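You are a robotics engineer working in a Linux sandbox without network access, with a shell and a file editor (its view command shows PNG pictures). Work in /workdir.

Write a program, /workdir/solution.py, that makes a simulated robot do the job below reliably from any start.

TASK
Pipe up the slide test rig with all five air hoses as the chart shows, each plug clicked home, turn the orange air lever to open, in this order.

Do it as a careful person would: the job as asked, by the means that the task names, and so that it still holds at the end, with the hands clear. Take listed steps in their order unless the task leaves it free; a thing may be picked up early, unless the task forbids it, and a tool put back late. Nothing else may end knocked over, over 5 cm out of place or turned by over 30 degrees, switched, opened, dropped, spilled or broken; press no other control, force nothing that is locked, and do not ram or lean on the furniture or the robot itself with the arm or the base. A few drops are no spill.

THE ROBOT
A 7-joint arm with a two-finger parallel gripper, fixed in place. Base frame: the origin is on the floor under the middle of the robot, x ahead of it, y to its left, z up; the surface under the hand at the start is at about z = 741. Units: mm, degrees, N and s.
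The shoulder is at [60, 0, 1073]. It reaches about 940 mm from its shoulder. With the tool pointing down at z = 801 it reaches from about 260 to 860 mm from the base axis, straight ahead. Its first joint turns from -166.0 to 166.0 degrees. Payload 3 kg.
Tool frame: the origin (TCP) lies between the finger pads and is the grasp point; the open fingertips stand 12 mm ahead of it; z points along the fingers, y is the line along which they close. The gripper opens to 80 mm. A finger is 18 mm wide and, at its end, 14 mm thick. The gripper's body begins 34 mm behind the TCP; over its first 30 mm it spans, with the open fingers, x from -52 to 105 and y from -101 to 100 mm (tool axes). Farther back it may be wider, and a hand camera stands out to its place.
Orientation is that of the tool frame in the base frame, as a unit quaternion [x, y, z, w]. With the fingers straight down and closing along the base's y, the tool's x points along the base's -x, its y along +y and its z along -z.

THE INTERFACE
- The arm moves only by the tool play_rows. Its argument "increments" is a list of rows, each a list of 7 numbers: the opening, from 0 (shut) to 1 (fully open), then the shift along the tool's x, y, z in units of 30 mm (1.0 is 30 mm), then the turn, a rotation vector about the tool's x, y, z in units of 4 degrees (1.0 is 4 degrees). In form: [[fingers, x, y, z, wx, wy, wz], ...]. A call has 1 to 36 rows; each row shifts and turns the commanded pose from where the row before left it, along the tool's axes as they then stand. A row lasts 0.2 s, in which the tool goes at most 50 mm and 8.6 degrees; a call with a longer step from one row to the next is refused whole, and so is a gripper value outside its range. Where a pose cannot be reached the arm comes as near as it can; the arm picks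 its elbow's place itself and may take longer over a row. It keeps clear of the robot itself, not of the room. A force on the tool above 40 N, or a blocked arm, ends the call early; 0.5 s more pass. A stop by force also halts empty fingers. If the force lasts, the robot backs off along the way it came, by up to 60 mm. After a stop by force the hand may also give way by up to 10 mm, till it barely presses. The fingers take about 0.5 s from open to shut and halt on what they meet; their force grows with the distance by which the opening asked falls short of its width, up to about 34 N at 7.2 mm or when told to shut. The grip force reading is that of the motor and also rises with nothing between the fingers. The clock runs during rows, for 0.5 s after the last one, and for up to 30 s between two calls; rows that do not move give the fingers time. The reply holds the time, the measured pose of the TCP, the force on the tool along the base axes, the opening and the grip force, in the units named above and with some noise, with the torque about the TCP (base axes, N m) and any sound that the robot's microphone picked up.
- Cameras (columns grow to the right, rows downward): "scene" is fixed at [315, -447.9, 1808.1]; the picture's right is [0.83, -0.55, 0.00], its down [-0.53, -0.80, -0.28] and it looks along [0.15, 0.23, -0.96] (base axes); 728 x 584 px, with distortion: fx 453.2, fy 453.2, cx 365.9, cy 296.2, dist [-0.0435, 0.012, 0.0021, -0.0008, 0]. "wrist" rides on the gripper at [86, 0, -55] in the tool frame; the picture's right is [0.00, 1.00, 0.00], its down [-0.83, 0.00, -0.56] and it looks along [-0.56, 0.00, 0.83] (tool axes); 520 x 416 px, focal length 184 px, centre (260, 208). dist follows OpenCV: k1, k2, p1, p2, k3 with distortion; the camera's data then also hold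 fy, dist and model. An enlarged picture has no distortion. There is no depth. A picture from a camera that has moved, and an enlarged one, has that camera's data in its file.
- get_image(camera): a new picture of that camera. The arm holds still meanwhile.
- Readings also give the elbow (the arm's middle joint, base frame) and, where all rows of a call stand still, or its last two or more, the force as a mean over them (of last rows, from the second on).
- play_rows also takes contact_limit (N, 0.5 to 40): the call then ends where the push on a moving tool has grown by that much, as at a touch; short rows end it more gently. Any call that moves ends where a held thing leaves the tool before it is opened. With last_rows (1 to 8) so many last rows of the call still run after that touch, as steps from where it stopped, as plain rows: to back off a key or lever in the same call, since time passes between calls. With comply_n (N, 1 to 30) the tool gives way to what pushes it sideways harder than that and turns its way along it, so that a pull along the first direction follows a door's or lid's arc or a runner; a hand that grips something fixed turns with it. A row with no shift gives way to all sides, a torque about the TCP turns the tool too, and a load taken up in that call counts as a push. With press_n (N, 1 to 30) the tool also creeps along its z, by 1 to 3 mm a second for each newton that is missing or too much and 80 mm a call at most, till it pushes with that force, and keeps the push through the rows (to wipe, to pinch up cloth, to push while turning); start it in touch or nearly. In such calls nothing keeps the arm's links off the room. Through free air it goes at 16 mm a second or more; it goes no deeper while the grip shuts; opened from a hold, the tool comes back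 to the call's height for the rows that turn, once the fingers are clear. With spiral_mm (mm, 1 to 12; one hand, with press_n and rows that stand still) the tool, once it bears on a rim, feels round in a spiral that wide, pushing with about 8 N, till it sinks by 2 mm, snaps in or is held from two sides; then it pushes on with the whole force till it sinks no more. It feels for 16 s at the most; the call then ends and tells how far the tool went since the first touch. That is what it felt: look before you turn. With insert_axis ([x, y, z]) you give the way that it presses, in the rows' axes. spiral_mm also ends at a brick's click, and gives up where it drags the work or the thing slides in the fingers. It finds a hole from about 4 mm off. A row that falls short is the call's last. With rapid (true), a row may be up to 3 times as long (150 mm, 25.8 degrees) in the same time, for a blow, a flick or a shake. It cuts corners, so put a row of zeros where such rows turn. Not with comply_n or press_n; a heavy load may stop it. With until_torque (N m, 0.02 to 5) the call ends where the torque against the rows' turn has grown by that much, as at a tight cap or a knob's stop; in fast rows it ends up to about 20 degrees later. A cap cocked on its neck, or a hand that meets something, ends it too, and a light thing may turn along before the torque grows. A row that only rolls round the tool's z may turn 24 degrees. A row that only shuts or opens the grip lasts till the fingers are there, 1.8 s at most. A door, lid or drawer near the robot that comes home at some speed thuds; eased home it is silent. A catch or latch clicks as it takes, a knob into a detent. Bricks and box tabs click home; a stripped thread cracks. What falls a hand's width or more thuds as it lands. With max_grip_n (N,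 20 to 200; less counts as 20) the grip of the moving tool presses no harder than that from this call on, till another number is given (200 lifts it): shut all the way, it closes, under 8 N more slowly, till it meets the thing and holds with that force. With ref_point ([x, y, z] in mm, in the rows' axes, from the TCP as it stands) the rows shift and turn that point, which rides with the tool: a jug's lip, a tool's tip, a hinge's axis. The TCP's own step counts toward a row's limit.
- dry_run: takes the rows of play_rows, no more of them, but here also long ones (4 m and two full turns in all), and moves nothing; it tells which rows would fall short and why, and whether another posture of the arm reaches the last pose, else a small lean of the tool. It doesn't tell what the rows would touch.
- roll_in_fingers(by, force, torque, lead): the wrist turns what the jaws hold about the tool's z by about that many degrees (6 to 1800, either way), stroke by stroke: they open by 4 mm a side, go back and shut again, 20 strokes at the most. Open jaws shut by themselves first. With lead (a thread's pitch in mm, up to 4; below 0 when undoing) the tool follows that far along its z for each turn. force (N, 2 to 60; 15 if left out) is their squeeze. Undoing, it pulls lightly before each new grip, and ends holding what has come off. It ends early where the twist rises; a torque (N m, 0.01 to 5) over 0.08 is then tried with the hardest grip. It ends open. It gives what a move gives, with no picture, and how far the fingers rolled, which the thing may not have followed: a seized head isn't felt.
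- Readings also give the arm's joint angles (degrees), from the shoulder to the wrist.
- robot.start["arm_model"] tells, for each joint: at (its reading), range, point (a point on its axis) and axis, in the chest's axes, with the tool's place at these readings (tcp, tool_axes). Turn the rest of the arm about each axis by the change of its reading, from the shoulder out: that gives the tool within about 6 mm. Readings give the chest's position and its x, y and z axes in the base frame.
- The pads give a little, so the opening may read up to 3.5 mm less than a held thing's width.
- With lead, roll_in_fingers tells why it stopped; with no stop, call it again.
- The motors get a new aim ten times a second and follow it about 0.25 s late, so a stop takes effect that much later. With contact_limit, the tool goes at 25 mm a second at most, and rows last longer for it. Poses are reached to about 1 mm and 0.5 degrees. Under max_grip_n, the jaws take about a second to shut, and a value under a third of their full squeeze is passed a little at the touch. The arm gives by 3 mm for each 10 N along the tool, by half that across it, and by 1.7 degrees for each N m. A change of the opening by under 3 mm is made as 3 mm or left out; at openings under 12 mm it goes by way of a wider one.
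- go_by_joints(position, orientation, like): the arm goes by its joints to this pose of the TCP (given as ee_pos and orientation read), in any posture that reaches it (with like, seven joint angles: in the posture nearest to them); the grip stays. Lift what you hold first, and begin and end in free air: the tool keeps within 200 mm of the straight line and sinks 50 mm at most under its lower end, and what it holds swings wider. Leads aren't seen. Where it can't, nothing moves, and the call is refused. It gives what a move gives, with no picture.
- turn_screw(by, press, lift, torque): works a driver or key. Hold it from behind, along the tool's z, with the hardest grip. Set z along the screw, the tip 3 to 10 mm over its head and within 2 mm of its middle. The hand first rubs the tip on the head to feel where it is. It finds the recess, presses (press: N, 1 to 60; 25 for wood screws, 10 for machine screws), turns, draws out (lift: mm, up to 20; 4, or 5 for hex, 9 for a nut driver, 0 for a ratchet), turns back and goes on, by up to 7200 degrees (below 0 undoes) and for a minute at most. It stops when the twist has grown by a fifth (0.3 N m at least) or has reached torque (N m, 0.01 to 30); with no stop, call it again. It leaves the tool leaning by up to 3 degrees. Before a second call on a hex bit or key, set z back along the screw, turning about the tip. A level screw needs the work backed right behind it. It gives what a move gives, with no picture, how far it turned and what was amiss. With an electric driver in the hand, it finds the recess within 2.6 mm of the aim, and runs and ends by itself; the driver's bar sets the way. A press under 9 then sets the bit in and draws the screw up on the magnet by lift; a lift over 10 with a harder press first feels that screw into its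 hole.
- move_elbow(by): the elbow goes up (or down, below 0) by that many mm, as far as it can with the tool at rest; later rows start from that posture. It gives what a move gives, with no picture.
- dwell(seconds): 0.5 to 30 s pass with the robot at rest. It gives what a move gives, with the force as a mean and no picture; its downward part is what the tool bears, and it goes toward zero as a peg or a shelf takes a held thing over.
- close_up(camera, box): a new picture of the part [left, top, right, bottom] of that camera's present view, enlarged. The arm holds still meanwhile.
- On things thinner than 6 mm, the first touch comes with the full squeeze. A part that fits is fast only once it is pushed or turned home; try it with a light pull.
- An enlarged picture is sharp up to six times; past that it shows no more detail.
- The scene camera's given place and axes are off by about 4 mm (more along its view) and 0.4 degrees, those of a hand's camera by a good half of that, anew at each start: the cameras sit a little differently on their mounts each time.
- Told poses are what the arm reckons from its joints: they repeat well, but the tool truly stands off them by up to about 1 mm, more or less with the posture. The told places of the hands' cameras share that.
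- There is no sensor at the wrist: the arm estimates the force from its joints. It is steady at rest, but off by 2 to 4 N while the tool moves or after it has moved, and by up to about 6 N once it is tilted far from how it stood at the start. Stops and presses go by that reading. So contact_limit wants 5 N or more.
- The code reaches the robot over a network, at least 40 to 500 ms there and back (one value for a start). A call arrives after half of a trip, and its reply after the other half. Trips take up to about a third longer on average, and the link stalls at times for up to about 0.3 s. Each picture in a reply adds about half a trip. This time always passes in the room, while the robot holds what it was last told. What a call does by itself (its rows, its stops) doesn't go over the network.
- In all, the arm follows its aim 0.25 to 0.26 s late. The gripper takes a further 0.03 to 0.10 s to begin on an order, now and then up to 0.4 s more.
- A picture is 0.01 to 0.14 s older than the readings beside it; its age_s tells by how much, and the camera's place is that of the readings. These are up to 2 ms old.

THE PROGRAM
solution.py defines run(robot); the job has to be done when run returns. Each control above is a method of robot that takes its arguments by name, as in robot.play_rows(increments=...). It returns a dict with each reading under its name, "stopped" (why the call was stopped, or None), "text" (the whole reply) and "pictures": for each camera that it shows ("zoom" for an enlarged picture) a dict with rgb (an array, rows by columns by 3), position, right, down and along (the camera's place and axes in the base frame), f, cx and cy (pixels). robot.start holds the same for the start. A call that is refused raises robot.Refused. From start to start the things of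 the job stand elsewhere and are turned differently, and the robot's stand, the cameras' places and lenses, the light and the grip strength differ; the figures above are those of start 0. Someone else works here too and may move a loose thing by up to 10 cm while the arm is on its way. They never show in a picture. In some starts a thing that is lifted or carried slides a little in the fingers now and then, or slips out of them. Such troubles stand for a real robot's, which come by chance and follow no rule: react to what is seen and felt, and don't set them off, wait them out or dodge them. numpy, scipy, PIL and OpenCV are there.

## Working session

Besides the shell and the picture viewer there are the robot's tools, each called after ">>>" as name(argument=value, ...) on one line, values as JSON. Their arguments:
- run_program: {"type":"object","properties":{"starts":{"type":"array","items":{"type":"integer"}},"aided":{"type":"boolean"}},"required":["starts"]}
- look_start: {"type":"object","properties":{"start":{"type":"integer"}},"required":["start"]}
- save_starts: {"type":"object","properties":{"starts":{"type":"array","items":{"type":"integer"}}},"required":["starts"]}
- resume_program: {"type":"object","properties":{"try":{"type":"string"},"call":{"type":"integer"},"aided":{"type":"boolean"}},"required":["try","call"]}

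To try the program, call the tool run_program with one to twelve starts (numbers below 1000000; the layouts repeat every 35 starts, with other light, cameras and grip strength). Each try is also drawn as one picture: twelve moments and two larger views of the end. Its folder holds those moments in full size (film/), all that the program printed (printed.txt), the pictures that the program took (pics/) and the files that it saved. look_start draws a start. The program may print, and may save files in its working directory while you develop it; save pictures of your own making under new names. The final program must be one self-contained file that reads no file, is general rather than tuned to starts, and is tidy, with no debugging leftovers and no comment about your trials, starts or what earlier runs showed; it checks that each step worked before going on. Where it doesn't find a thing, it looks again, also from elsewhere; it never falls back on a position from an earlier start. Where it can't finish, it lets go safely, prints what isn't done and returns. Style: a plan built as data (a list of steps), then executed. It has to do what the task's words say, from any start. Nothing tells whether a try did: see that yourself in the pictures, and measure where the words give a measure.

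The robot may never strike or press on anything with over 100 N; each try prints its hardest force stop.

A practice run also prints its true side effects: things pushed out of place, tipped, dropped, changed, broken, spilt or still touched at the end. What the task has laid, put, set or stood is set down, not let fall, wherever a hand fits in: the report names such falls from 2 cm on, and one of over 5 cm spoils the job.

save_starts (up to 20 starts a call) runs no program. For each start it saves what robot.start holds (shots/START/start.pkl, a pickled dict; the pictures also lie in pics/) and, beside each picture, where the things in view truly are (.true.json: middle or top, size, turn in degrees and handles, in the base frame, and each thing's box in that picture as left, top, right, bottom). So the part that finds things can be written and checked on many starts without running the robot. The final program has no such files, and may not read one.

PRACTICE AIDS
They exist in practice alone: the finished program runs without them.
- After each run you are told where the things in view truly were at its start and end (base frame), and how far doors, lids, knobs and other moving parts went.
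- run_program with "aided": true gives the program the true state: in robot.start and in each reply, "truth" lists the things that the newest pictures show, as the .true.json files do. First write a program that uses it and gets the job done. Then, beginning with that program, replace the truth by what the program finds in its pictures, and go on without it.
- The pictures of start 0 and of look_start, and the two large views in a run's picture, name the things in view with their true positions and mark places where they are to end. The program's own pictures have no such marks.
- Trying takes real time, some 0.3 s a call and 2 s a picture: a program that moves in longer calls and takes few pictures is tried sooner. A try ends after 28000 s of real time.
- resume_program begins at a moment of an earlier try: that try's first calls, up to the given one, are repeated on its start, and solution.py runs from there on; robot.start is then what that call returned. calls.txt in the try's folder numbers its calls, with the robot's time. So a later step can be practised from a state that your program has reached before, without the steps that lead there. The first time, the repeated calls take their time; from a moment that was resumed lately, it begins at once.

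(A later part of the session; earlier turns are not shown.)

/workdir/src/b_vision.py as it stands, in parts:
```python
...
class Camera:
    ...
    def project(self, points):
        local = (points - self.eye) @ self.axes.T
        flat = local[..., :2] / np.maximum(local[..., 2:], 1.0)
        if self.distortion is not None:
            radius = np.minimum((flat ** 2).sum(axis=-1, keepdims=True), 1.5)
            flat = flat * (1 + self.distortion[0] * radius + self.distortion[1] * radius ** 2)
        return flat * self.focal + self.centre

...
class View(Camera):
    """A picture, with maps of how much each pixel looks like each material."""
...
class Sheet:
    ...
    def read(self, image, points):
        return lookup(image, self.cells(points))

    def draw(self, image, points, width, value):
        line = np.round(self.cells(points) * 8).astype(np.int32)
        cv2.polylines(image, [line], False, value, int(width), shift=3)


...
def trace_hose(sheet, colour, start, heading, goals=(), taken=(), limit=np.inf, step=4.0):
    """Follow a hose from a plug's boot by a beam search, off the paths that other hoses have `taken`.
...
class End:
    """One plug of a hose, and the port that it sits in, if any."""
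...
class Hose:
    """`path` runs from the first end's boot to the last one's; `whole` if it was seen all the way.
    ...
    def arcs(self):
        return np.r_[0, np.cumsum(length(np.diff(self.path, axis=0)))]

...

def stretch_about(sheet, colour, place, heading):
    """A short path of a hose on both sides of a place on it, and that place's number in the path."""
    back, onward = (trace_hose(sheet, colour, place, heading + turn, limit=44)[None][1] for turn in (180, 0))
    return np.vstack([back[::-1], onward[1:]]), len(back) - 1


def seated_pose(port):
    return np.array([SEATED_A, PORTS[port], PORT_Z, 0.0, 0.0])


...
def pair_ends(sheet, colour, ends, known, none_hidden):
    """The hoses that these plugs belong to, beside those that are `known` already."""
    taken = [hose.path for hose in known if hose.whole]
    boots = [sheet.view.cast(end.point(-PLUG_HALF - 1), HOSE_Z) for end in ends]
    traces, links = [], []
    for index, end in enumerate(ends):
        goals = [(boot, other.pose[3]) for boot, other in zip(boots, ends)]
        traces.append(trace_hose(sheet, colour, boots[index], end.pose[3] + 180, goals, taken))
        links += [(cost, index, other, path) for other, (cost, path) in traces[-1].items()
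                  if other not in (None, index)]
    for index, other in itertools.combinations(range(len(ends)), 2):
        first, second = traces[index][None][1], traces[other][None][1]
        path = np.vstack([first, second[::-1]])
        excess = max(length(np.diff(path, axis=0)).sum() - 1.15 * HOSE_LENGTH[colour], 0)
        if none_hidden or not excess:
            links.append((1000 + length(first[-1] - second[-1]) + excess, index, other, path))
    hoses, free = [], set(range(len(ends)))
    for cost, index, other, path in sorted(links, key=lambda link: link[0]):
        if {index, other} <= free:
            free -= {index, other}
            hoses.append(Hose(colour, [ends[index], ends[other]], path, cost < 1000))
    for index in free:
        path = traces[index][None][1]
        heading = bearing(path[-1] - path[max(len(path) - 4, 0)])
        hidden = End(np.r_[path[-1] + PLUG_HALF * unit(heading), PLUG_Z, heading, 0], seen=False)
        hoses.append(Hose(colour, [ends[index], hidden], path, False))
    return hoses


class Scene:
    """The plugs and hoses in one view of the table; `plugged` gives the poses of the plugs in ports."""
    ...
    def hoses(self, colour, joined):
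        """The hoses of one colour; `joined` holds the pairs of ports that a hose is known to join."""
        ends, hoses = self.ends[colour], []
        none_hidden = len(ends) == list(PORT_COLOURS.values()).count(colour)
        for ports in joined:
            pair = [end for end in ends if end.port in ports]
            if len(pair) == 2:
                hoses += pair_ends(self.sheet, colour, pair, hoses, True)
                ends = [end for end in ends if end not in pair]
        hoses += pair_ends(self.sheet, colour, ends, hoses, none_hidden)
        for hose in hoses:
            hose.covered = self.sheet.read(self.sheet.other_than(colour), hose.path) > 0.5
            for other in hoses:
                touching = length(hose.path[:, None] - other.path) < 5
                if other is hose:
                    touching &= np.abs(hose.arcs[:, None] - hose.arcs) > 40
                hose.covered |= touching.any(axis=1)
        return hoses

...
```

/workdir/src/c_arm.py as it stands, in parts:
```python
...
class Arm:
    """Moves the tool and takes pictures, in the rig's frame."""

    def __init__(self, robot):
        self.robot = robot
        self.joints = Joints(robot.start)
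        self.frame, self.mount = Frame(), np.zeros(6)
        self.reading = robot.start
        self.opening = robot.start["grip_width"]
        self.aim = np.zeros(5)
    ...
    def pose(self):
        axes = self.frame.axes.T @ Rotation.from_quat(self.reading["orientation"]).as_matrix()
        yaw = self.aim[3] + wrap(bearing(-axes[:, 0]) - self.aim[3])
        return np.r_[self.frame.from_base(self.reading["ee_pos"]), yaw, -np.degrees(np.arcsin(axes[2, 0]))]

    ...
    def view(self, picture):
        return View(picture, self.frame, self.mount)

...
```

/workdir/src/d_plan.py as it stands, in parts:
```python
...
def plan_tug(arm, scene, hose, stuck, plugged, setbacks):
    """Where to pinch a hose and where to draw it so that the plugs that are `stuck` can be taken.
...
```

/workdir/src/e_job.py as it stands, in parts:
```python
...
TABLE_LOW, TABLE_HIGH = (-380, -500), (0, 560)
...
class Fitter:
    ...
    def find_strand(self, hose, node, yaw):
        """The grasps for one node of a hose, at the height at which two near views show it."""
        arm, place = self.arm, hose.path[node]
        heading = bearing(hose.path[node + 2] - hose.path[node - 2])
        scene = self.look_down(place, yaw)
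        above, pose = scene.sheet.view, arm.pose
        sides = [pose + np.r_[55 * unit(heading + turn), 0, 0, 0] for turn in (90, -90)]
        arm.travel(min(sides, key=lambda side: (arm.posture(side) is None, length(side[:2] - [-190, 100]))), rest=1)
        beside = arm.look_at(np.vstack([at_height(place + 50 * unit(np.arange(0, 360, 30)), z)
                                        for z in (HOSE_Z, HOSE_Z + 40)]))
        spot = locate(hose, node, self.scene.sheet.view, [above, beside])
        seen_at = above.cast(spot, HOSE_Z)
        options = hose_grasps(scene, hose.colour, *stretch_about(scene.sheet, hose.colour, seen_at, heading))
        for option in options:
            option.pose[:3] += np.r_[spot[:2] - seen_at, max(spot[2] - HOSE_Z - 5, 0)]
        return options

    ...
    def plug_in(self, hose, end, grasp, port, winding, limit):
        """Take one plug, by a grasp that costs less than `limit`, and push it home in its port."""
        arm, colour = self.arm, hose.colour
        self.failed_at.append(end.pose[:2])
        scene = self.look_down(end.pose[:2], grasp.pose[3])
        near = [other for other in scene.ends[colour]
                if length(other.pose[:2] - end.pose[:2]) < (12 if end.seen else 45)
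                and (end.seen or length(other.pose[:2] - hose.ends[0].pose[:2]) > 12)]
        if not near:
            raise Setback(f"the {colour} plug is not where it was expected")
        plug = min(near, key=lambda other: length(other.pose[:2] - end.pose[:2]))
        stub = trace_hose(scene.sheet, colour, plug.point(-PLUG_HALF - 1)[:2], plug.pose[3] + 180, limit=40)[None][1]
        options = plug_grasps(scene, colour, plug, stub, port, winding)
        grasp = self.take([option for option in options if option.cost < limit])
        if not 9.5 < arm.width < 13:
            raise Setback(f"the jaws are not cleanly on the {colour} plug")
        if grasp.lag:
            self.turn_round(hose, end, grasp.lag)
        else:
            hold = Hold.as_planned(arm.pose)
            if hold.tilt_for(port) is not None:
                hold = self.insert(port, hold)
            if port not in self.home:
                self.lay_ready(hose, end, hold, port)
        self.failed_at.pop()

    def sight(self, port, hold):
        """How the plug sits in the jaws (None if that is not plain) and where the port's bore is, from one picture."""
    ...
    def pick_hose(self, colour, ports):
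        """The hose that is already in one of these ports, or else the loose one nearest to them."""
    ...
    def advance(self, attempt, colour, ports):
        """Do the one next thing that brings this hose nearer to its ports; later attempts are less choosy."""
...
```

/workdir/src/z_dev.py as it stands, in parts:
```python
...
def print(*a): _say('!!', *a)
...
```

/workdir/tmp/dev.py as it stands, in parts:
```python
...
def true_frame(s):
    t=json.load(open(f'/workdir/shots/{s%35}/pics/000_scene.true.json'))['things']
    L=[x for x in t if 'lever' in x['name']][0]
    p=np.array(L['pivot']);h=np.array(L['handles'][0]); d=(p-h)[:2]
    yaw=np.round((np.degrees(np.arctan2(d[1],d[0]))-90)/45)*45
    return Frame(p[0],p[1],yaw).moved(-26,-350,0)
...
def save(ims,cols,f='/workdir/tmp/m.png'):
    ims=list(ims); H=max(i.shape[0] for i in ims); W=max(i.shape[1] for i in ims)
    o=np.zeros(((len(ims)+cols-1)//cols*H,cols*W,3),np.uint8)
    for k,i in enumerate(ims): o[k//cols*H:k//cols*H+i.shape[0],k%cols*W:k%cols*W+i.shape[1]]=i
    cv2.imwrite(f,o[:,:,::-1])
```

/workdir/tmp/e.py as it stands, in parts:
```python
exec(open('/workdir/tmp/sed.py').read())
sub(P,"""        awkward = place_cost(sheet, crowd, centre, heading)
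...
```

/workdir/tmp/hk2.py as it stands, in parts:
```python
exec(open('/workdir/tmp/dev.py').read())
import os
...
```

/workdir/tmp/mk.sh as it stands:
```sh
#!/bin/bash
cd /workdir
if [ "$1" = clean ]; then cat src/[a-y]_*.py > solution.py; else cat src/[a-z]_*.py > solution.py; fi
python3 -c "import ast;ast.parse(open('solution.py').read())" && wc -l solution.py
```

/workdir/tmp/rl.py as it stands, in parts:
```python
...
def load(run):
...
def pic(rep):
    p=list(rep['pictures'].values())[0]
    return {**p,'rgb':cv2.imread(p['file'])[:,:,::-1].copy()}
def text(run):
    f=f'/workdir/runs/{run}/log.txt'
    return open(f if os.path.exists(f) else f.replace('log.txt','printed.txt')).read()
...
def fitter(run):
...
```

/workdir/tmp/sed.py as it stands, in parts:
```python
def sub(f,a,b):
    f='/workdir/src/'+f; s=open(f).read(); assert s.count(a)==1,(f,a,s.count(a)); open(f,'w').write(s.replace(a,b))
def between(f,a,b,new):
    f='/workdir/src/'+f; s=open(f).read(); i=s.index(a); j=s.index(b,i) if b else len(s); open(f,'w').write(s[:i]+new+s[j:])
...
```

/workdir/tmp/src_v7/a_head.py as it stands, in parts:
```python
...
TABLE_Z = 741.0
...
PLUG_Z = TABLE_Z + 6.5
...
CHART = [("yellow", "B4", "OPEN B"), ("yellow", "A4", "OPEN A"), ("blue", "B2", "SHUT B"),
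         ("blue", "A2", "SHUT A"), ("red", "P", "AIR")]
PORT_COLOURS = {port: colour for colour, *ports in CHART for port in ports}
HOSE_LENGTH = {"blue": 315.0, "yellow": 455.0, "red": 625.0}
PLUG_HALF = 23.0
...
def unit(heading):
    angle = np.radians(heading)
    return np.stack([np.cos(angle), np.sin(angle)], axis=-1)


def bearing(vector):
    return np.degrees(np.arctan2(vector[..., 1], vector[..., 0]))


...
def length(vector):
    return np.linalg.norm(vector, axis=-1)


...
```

View /workdir/tmp/m.png

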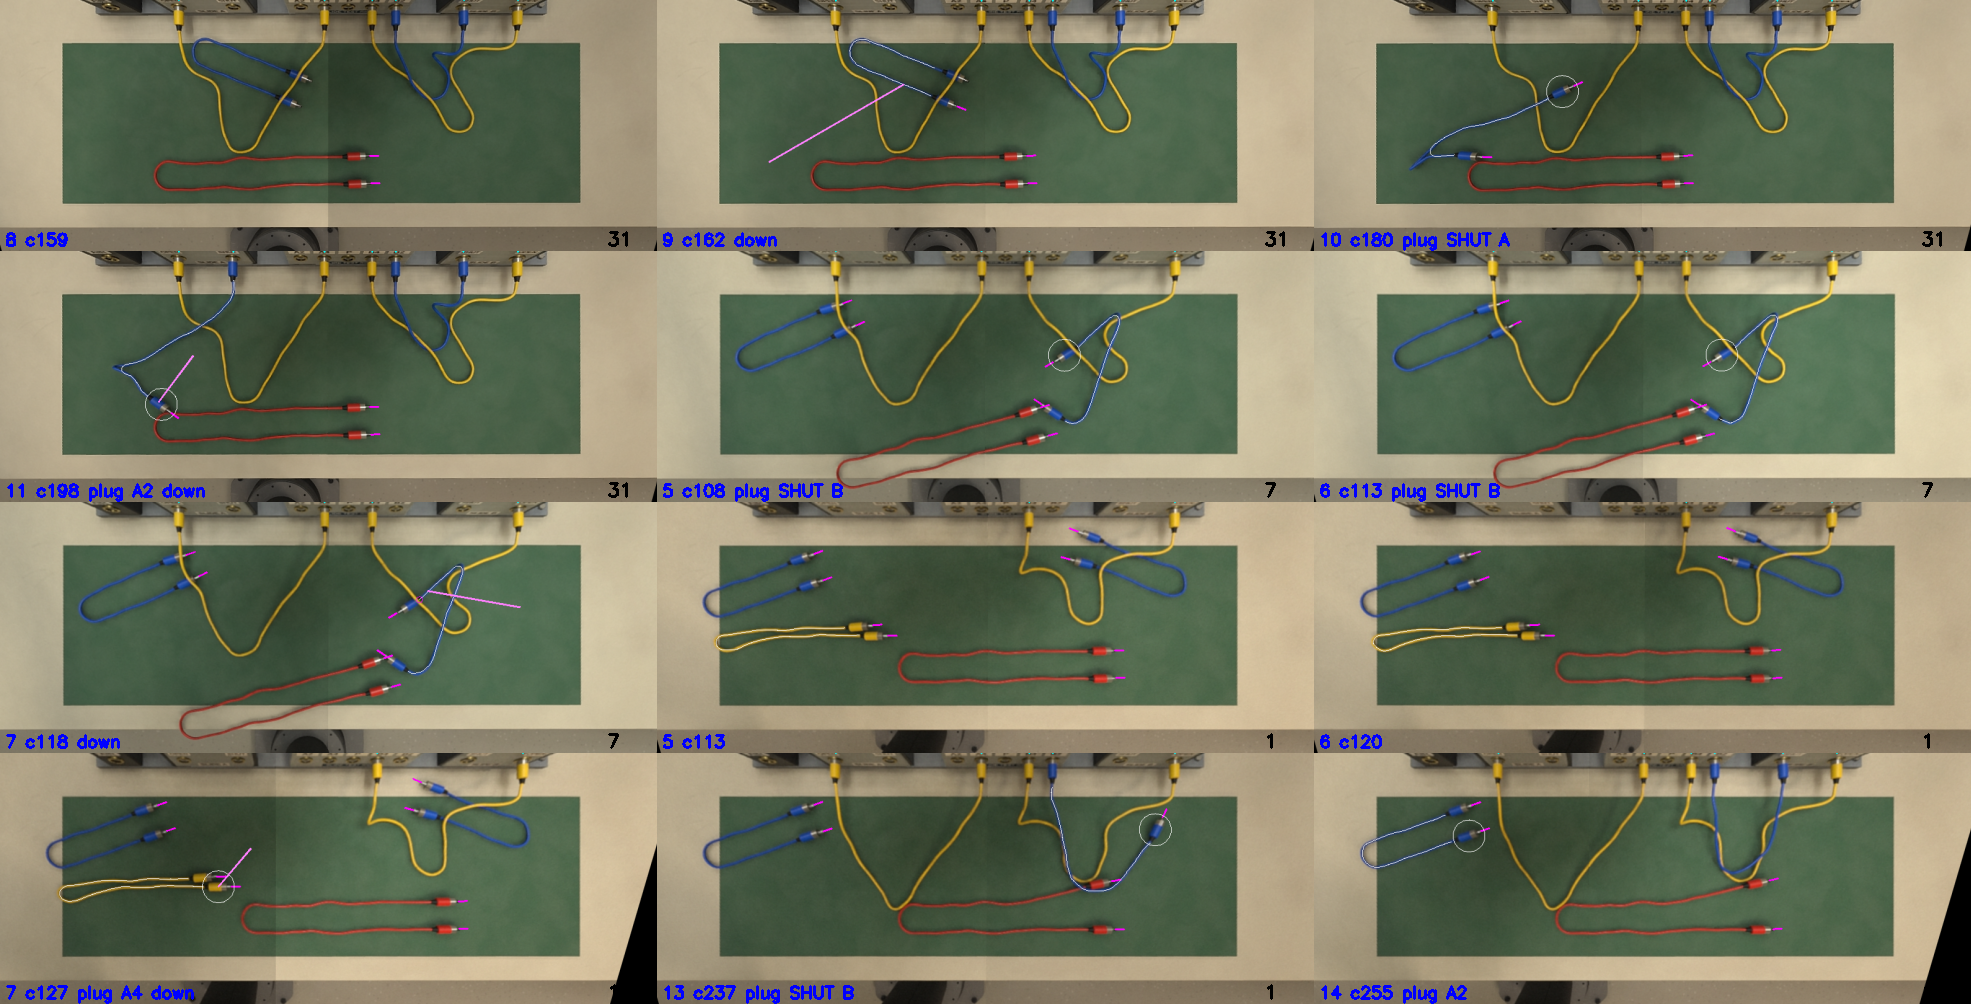

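>>> resume_program(try="034_start34", call=271, aided=true)

```text
start 34: the program ran to its end; ended at 661 s after 119 calls; force stops 0; side effects: none; picture: runs/038_start34/film.png
truly, at the start (base frame, mm): red air hose middle [402.0, 185.0, 744.0]; red hose plug middle [534.0, 65.0, 748.0], turned -125.0 degrees; red hose plug middle [559.0, 101.0, 748.0], turned -125.0 degrees; yellow air hose middle [452.0, 324.0, 744.0]; yellow hose plug middle [559.0, 236.0, 748.0], turned -120.0 degrees; yellow hose plug middle [581.0, 274.0, 748.0], turned -120.0 degrees; blue air hose middle [415.0, 467.0, 745.0]; blue hose plug middle [490.0, 395.0, 748.0], turned -122.0 degrees; blue hose plug middle [513.0, 433.0, 747.0], turned -123.0 degrees; yellow air hose middle [687.0, 112.0, 744.0]; yellow hose plug middle [632.0, 200.0, 748.0], turned 69.0 degrees; yellow hose plug middle [648.0, 241.0, 748.0], turned 69.0 degrees; blue air hose middle [790.0, 106.0, 744.0]; blue hose plug middle [690.0, 131.0, 749.0], turned 64.0 degrees; blue hose plug middle [709.0, 170.0, 748.0], turned 64.0 degrees; orange air lever middle [483.0, 558.0, 836.0], turned to 0.0 degrees (shut 0.0, open 90.0)
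truly, at the end (base frame, mm): red air hose middle [441.0, 335.0, 754.0]; red hose plug middle [677.0, 309.0, 782.0], turned -45.0 degrees; red hose plug middle [429.0, 556.0, 782.0], turned -45.0 degrees; yellow air hose middle [500.0, 333.0, 756.0]; yellow hose plug middle [652.0, 334.0, 782.0], turned -45.0 degrees; yellow hose plug middle [500.0, 486.0, 782.0], turned -45.0 degrees; blue air hose middle [554.0, 330.0, 778.0]; blue hose plug middle [556.0, 429.0, 782.0], turned -46.0 degrees; blue hose plug middle [627.0, 358.0, 783.0], turned 133.0 degrees; yellow air hose middle [718.0, 124.0, 755.0]; yellow hose plug middle [853.0, 132.0, 781.0], turned -44.0 degrees; yellow hose plug middle [701.0, 284.0, 782.0], turned -45.0 degrees; blue air hose middle [723.0, 168.0, 772.0]; blue hose plug middle [726.0, 259.0, 783.0], turned -44.0 degrees; blue hose plug middle [796.0, 188.0, 783.0], turned -44.0 degrees; orange air lever middle [431.0, 558.0, 836.0], turned to 90.0 degrees (shut 0.0, open 90.0)
truly, parts that move: orange air lever turns from 0 (shut) to 90 (open) degrees: 0 at the start, 0 to 90 on the way, 90 at the end
[455s c3] !! connect blue A2 SHUT A: no blue hose is to be seen
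[458s c6] !! connect blue A2 SHUT A: no blue hose is to be seen
[462s c9] !! connect blue A2 SHUT A: no blue hose is to be seen
[462s c9] TIP HAND
[477s c15] PLUG blue SHUT A [-159.7   94.7   43. ] cost 0.0 [-164.8   89.9  757.1   43.    12. ] lag
[506s c33] PLUG blue A2 [-193.9  169.4 -134.1] cost 11.2 [-192.8  170.4  756.8 -104.1    9. ] lag 0 
[540s c51] PLUG blue A2 [-106.5   10.2   -0.1] cost 0.0 [-113.5   10.2  757.1   -0.1   12. ] lag 0 w
[567s c69] PLUG red AIR [-243.6  -63.4  -79.9] cost 1.0 [-244.3  -59.   757.9  -49.9   20. ] lag 0 w
[600s c87] PLUG red P [-286.8  -70.9  -79.8] cost 0.0 [-288.   -64.   757.1  -79.8   12. ] lag 0 win
PAIRS OK [657s c118] lever 89.5 | surveys 10 tugs 0 setbacks 2 pops 0 lay 1 hang 0 stray 0
```

```bash
cd /workdir && cat > tmp/e1.py <<'EOF'
exec(open('tmp/sed.py').read())
between(V, 'def stretch_about(', 'def seated_pose', '''def stretch_about(sheet, colour, place, heading, reach):
    """The path of a hose on both sides of a place on it, and that place's number in the path."""
    back, onward = (trace_hose(sheet, colour, place, heading + turn, limit=reach)[None][1] for turn in (180, 0))
    return np.vstack([back[::-1], onward[1:]]), len(back) - 1


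def hidden_end(path):
    """The plug that has to lie where this path is lost from sight."""
    heading = bearing(path[-1] - path[max(len(path) - 4, 0)])
    return End(np.r_[path[-1] + PLUG_HALF * unit(heading), PLUG_Z, heading, 0], seen=False)


def find_bare_hose(sheet, colour, known):
    """A hose that is none of the `known` ones and whose plugs are both hidden, in a list; or an empty list."""
    rest = sheet.maps[colour].copy()
    for hose in known:
        sheet.draw(rest, hose.path, 16, 0.0)
    labels, count = ndimage.label(rest > 0.6)
    areas = np.bincount(labels.ravel(), minlength=2)[1:]
    if not count or areas.max() < 300:
        return []
    places = np.argwhere(labels == areas.argmax() + 1) + sheet.low
    place = places[length(places - places.mean(axis=0)).argmin()]
    headings = np.arange(0, 180, 10)
    along = sheet.read(rest, place + np.arange(-10, 11, 2)[:, None, None] * unit(headings)).sum(axis=0)
    path, _ = stretch_about(sheet, colour, place, headings[along.argmax()], HOSE_LENGTH[colour])
    return [Hose(colour, [hidden_end(path[::-1]), hidden_end(path)], path, False)]


''')
sub(V, '''        heading = bearing(path[-1] - path[max(len(path) - 4, 0)])
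        hidden = End(np.r_[path[-1] + PLUG_HALF * unit(heading), PLUG_Z, heading, 0], seen=False)
        hoses.append(Hose(colour, [ends[index], hidden], path, False))
''', '''        hoses.append(Hose(colour, [ends[index], hidden_end(path)], path, False))
''')
sub(V, '''        none_hidden = len(ends) == list(PORT_COLOURS.values()).count(colour)
''', '''        plugs = list(PORT_COLOURS.values()).count(colour)
''')
sub(V, '''        hoses += pair_ends(self.sheet, colour, ends, hoses, none_hidden)
''', '''        hoses += pair_ends(self.sheet, colour, ends, hoses, len(self.ends[colour]) == plugs)
        if 2 * len(hoses) < plugs:
            hoses += find_bare_hose(self.sheet, colour, hoses)
''')
sub(J, "stretch_about(scene.sheet, hose.colour, seen_at, heading))", "stretch_about(scene.sheet, hose.colour, seen_at, heading, 44))")
sub(J, '''        near = [other for other in scene.ends[colour]
                if length(other.pose[:2] - end.pose[:2]) < (12 if end.seen else 45)
                and (end.seen or length(other.pose[:2] - hose.ends[0].pose[:2]) > 12)]
''', '''        mates = [] if end.seen else [mate for mate in hose.ends if mate.seen]
        near = [other for other in scene.ends[colour]
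                if length(other.pose[:2] - end.pose[:2]) < (12 if end.seen else 45)
                and all(length(other.pose[:2] - mate.pose[:2]) > 12 for mate in mates)]
''')
EOF
python3 tmp/e1.py; cat tmp/dev.py; sed -n 215,236p src/b_vision.py
cat > tmp/adv.py <<'EOF'
exec(open('/workdir/tmp/rl.py').read())
def setup(run,n):
    f,_,log=fitter(run); T=text(run)
    m=re.search(r'c(\d+)\] survey %d (.*)'%n,T); c=int(m[1])
    ports=re.findall(r'([A-Z][A-Z0-9 ]*)\(-\d+\)',m[2])
    f.home=set(ports); f.plugged={p:seated_pose(p) for p in ports}
    f.joined=[set(ps) for _,*ps in CHART if set(ps)<=f.home]
    l,r=pic(log[c-2][2]),pic(log[c-1][2])
    f.scene=Scene(f.arm.view({**l,'rgb':np.hstack([l['rgb'],r['rgb']])}),TABLE_LOW,TABLE_HIGH,f.plugged)
    return f
def show(run,n,k,attempt=0):
    f=setup(run,n); colour,*ports=CHART[k]
    f.plug_in=lambda h,e,g,p,*a: print(run,n,'PLUG',p,e.seen,e.pose[[0,1,3]],round(g.cost,1),g.pose,g.lag)
    def tug(h,stuck):
        p=plan_tug(f.arm,f.scene,h,stuck,f.plugged,f.setbacks); print(run,n,'TUG',p and (p[0],len(h.path),p[1].pose,p[2]))
    f.tug=tug
    h=f.pick_hose(colour,ports); print('  hose',h.whole,round(h.arcs[-1]),[(e.seen,e.port,e.pose[[0,1,3]]) for e in h.ends])
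    f.advance(attempt,colour,ports)
if __name__=='__main__':
    np.set_printoptions(precision=0,suppress=True)
    show('034_start31',8,3); show('034_start31',8,3,5)
    for n in (5,10,15,18): show('034_start30',n,0,5)
    show('034_start18',13,4); show('034_start19',12,3)
    try: show('034_start34',14,3)
    except Setback as e: print(e)
EOF
python3 tmp/adv.py
```

```text
import pickle,json,sys,glob,time
import numpy as np,cv2
np.set_printoptions(precision=1,suppress=True,linewidth=200)
def build(parts=None):
    return ''.join(open(f).read() for f in sorted(glob.glob('/workdir/src/[a-y]_*.py')))
exec(compile(build(),'sol','exec'),globals())
def true_frame(s):
    t=json.load(open(f'/workdir/shots/{s%35}/pics/000_scene.true.json'))['things']
    L=[x for x in t if 'lever' in x['name']][0]
    p=np.array(L['pivot']);h=np.array(L['handles'][0]); d=(p-h)[:2]
    yaw=np.round((np.degrees(np.arctan2(d[1],d[0]))-90)/45)*45
    return Frame(p[0],p[1],yaw).moved(-26,-350,0)
def tplugs(truth,F):
    return [(x['name'].split()[0],np.r_[F.from_base(x['centre']),wrap(x['yaw']+90-F.yaw),x['tilt']]) for x in truth if 'plug' in x['name']]
def save(ims,cols,f='/workdir/tmp/m.png'):
    ims=list(ims); H=max(i.shape[0] for i in ims); W=max(i.shape[1] for i in ims)
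    o=np.zeros(((len(ims)+cols-1)//cols*H,cols*W,3),np.uint8)
    for k,i in enumerate(ims): o[k//cols*H:k//cols*H+i.shape[0],k%cols*W:k%cols*W+i.shape[1]]=i
    cv2.imwrite(f,o[:,:,::-1])
        pose, sharpness = maximise(contrast, pose, spread * share, 10)
    return pose, sharpness


class Sheet:
    """A view laid flat on the table, one cell to the millimetre."""

    def __init__(self, view, low, high):
        self.view, self.low = view, np.array(low, float)
        points = at_height(mesh(np.arange(low[0], high[0]), np.arange(low[1], high[1])), HOSE_Z)
        pixels = view.project(points).astype(np.float32)
        self.maps = {name: cv2.remap(view.maps[name], pixels, None, cv2.INTER_LINEAR)
                     for name in (*HOSE_LENGTH, "seen")}

    def other_than(self, colour):
        return sum(self.maps[name] for name in HOSE_LENGTH if name != colour)

    def cells(self, points):
        return (points - self.low)[..., ::-1]

    def read(self, image, points):
        return lookup(image, self.cells(points))
  hose False 568 [(False, None, array([-51., 264., 110.])), (False, None, array([-102.,   61., -108.]))]
034_start31 8 TUG (57, 143, array([-128.,  120.,  754.,   68.,    0.]), array([-278.,  120.,  760.,   60.,    0.]))
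  hose False 568 [(False, None, array([-51., 264., 110.])), (False, None, array([-102.,   61., -108.]))]
034_start31 8 PLUG SHUT A False [-102.   61. -108.] 10.1 [-101.   64.  757.   57.   12.] -180
  hose False 976 [(True, 'B4', array([-13., -35.,   0.])), (True, None, array([-159.,   32.,  -26.]))]
034_start30 5 PLUG OPEN B True [-159.   32.  -26.] 4.2 [-162.   33.  757.  -26.   12.] 0
  hose False 1012 [(True, 'B4', array([-13., -35.,   0.])), (True, None, array([-134.,   14.,  -10.]))]
034_start30 10 PLUG OPEN B True [-134.   14.  -10.] 1.3 [-136.   14.  757.   20.   12.] 0
  hose False 1074 [(True, 'B4', array([-13., -35.,   0.])), (True, None, array([-167.,   -6.,   23.]))]
034_start30 15 PLUG OPEN B True [-167.   -6.   23.] 3.4 [-169.   -7.  757.   38.    9.] 0
  hose False 1073 [(True, 'B4', array([-13., -35.,   0.])), (True, None, array([-166.,   -6.,   22.]))]
034_start30 18 PLUG OPEN B True [-166.   -6.   22.] 3.4 [-169.   -8.  757.   37.    9.] 0
  hose True 624 [(True, None, array([-89., 349., -19.])), (True, 'P', array([-13.,   0.,   0.]))]
034_start18 13 PLUG AIR True [-89. 349. -19.] 1.6 [-94. 351. 758.  -4.  17.] 0
  hose True 324 [(True, 'SHUT A', array([-13., 170.,   0.])), (True, None, array([-205.,  355.,   31.]))]
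034_start19 12 PLUG A2 True [-205.  355.   31.] 0.4 [-211.  351.  757.   31.   12.] 0
no blue hose is to be seen
```

```bash
cd /workdir && tmp/mk.sh && cat > tmp/ch.py <<'EOF'
exec(open('/workdir/tmp/dev.py').read())
ims=[]
for s in range(35):
    st=pickle.load(open(f'/workdir/shots/{s}/start.pkl','rb')); F=true_frame(s)
    v=View(st['pictures']['scene'],F)
    t=np.linspace(1,0,150)[:,None]; u=np.linspace(190,-170,260)[None,:]
    P=np.stack([200+0*u+90*t, u+0*t, TABLE_Z+0*u+250*t],-1)
    im=cv2.remap(st['pictures']['scene']['rgb'],v.project(P).astype('f4'),None,cv2.INTER_CUBIC)
    cv2.putText(im,str(s),(2,14),0,0.5,(255,0,255),2); ims.append(im)
save(ims,7)
EOF
python3 tmp/ch.py
```

```text
1709 solution.py
```

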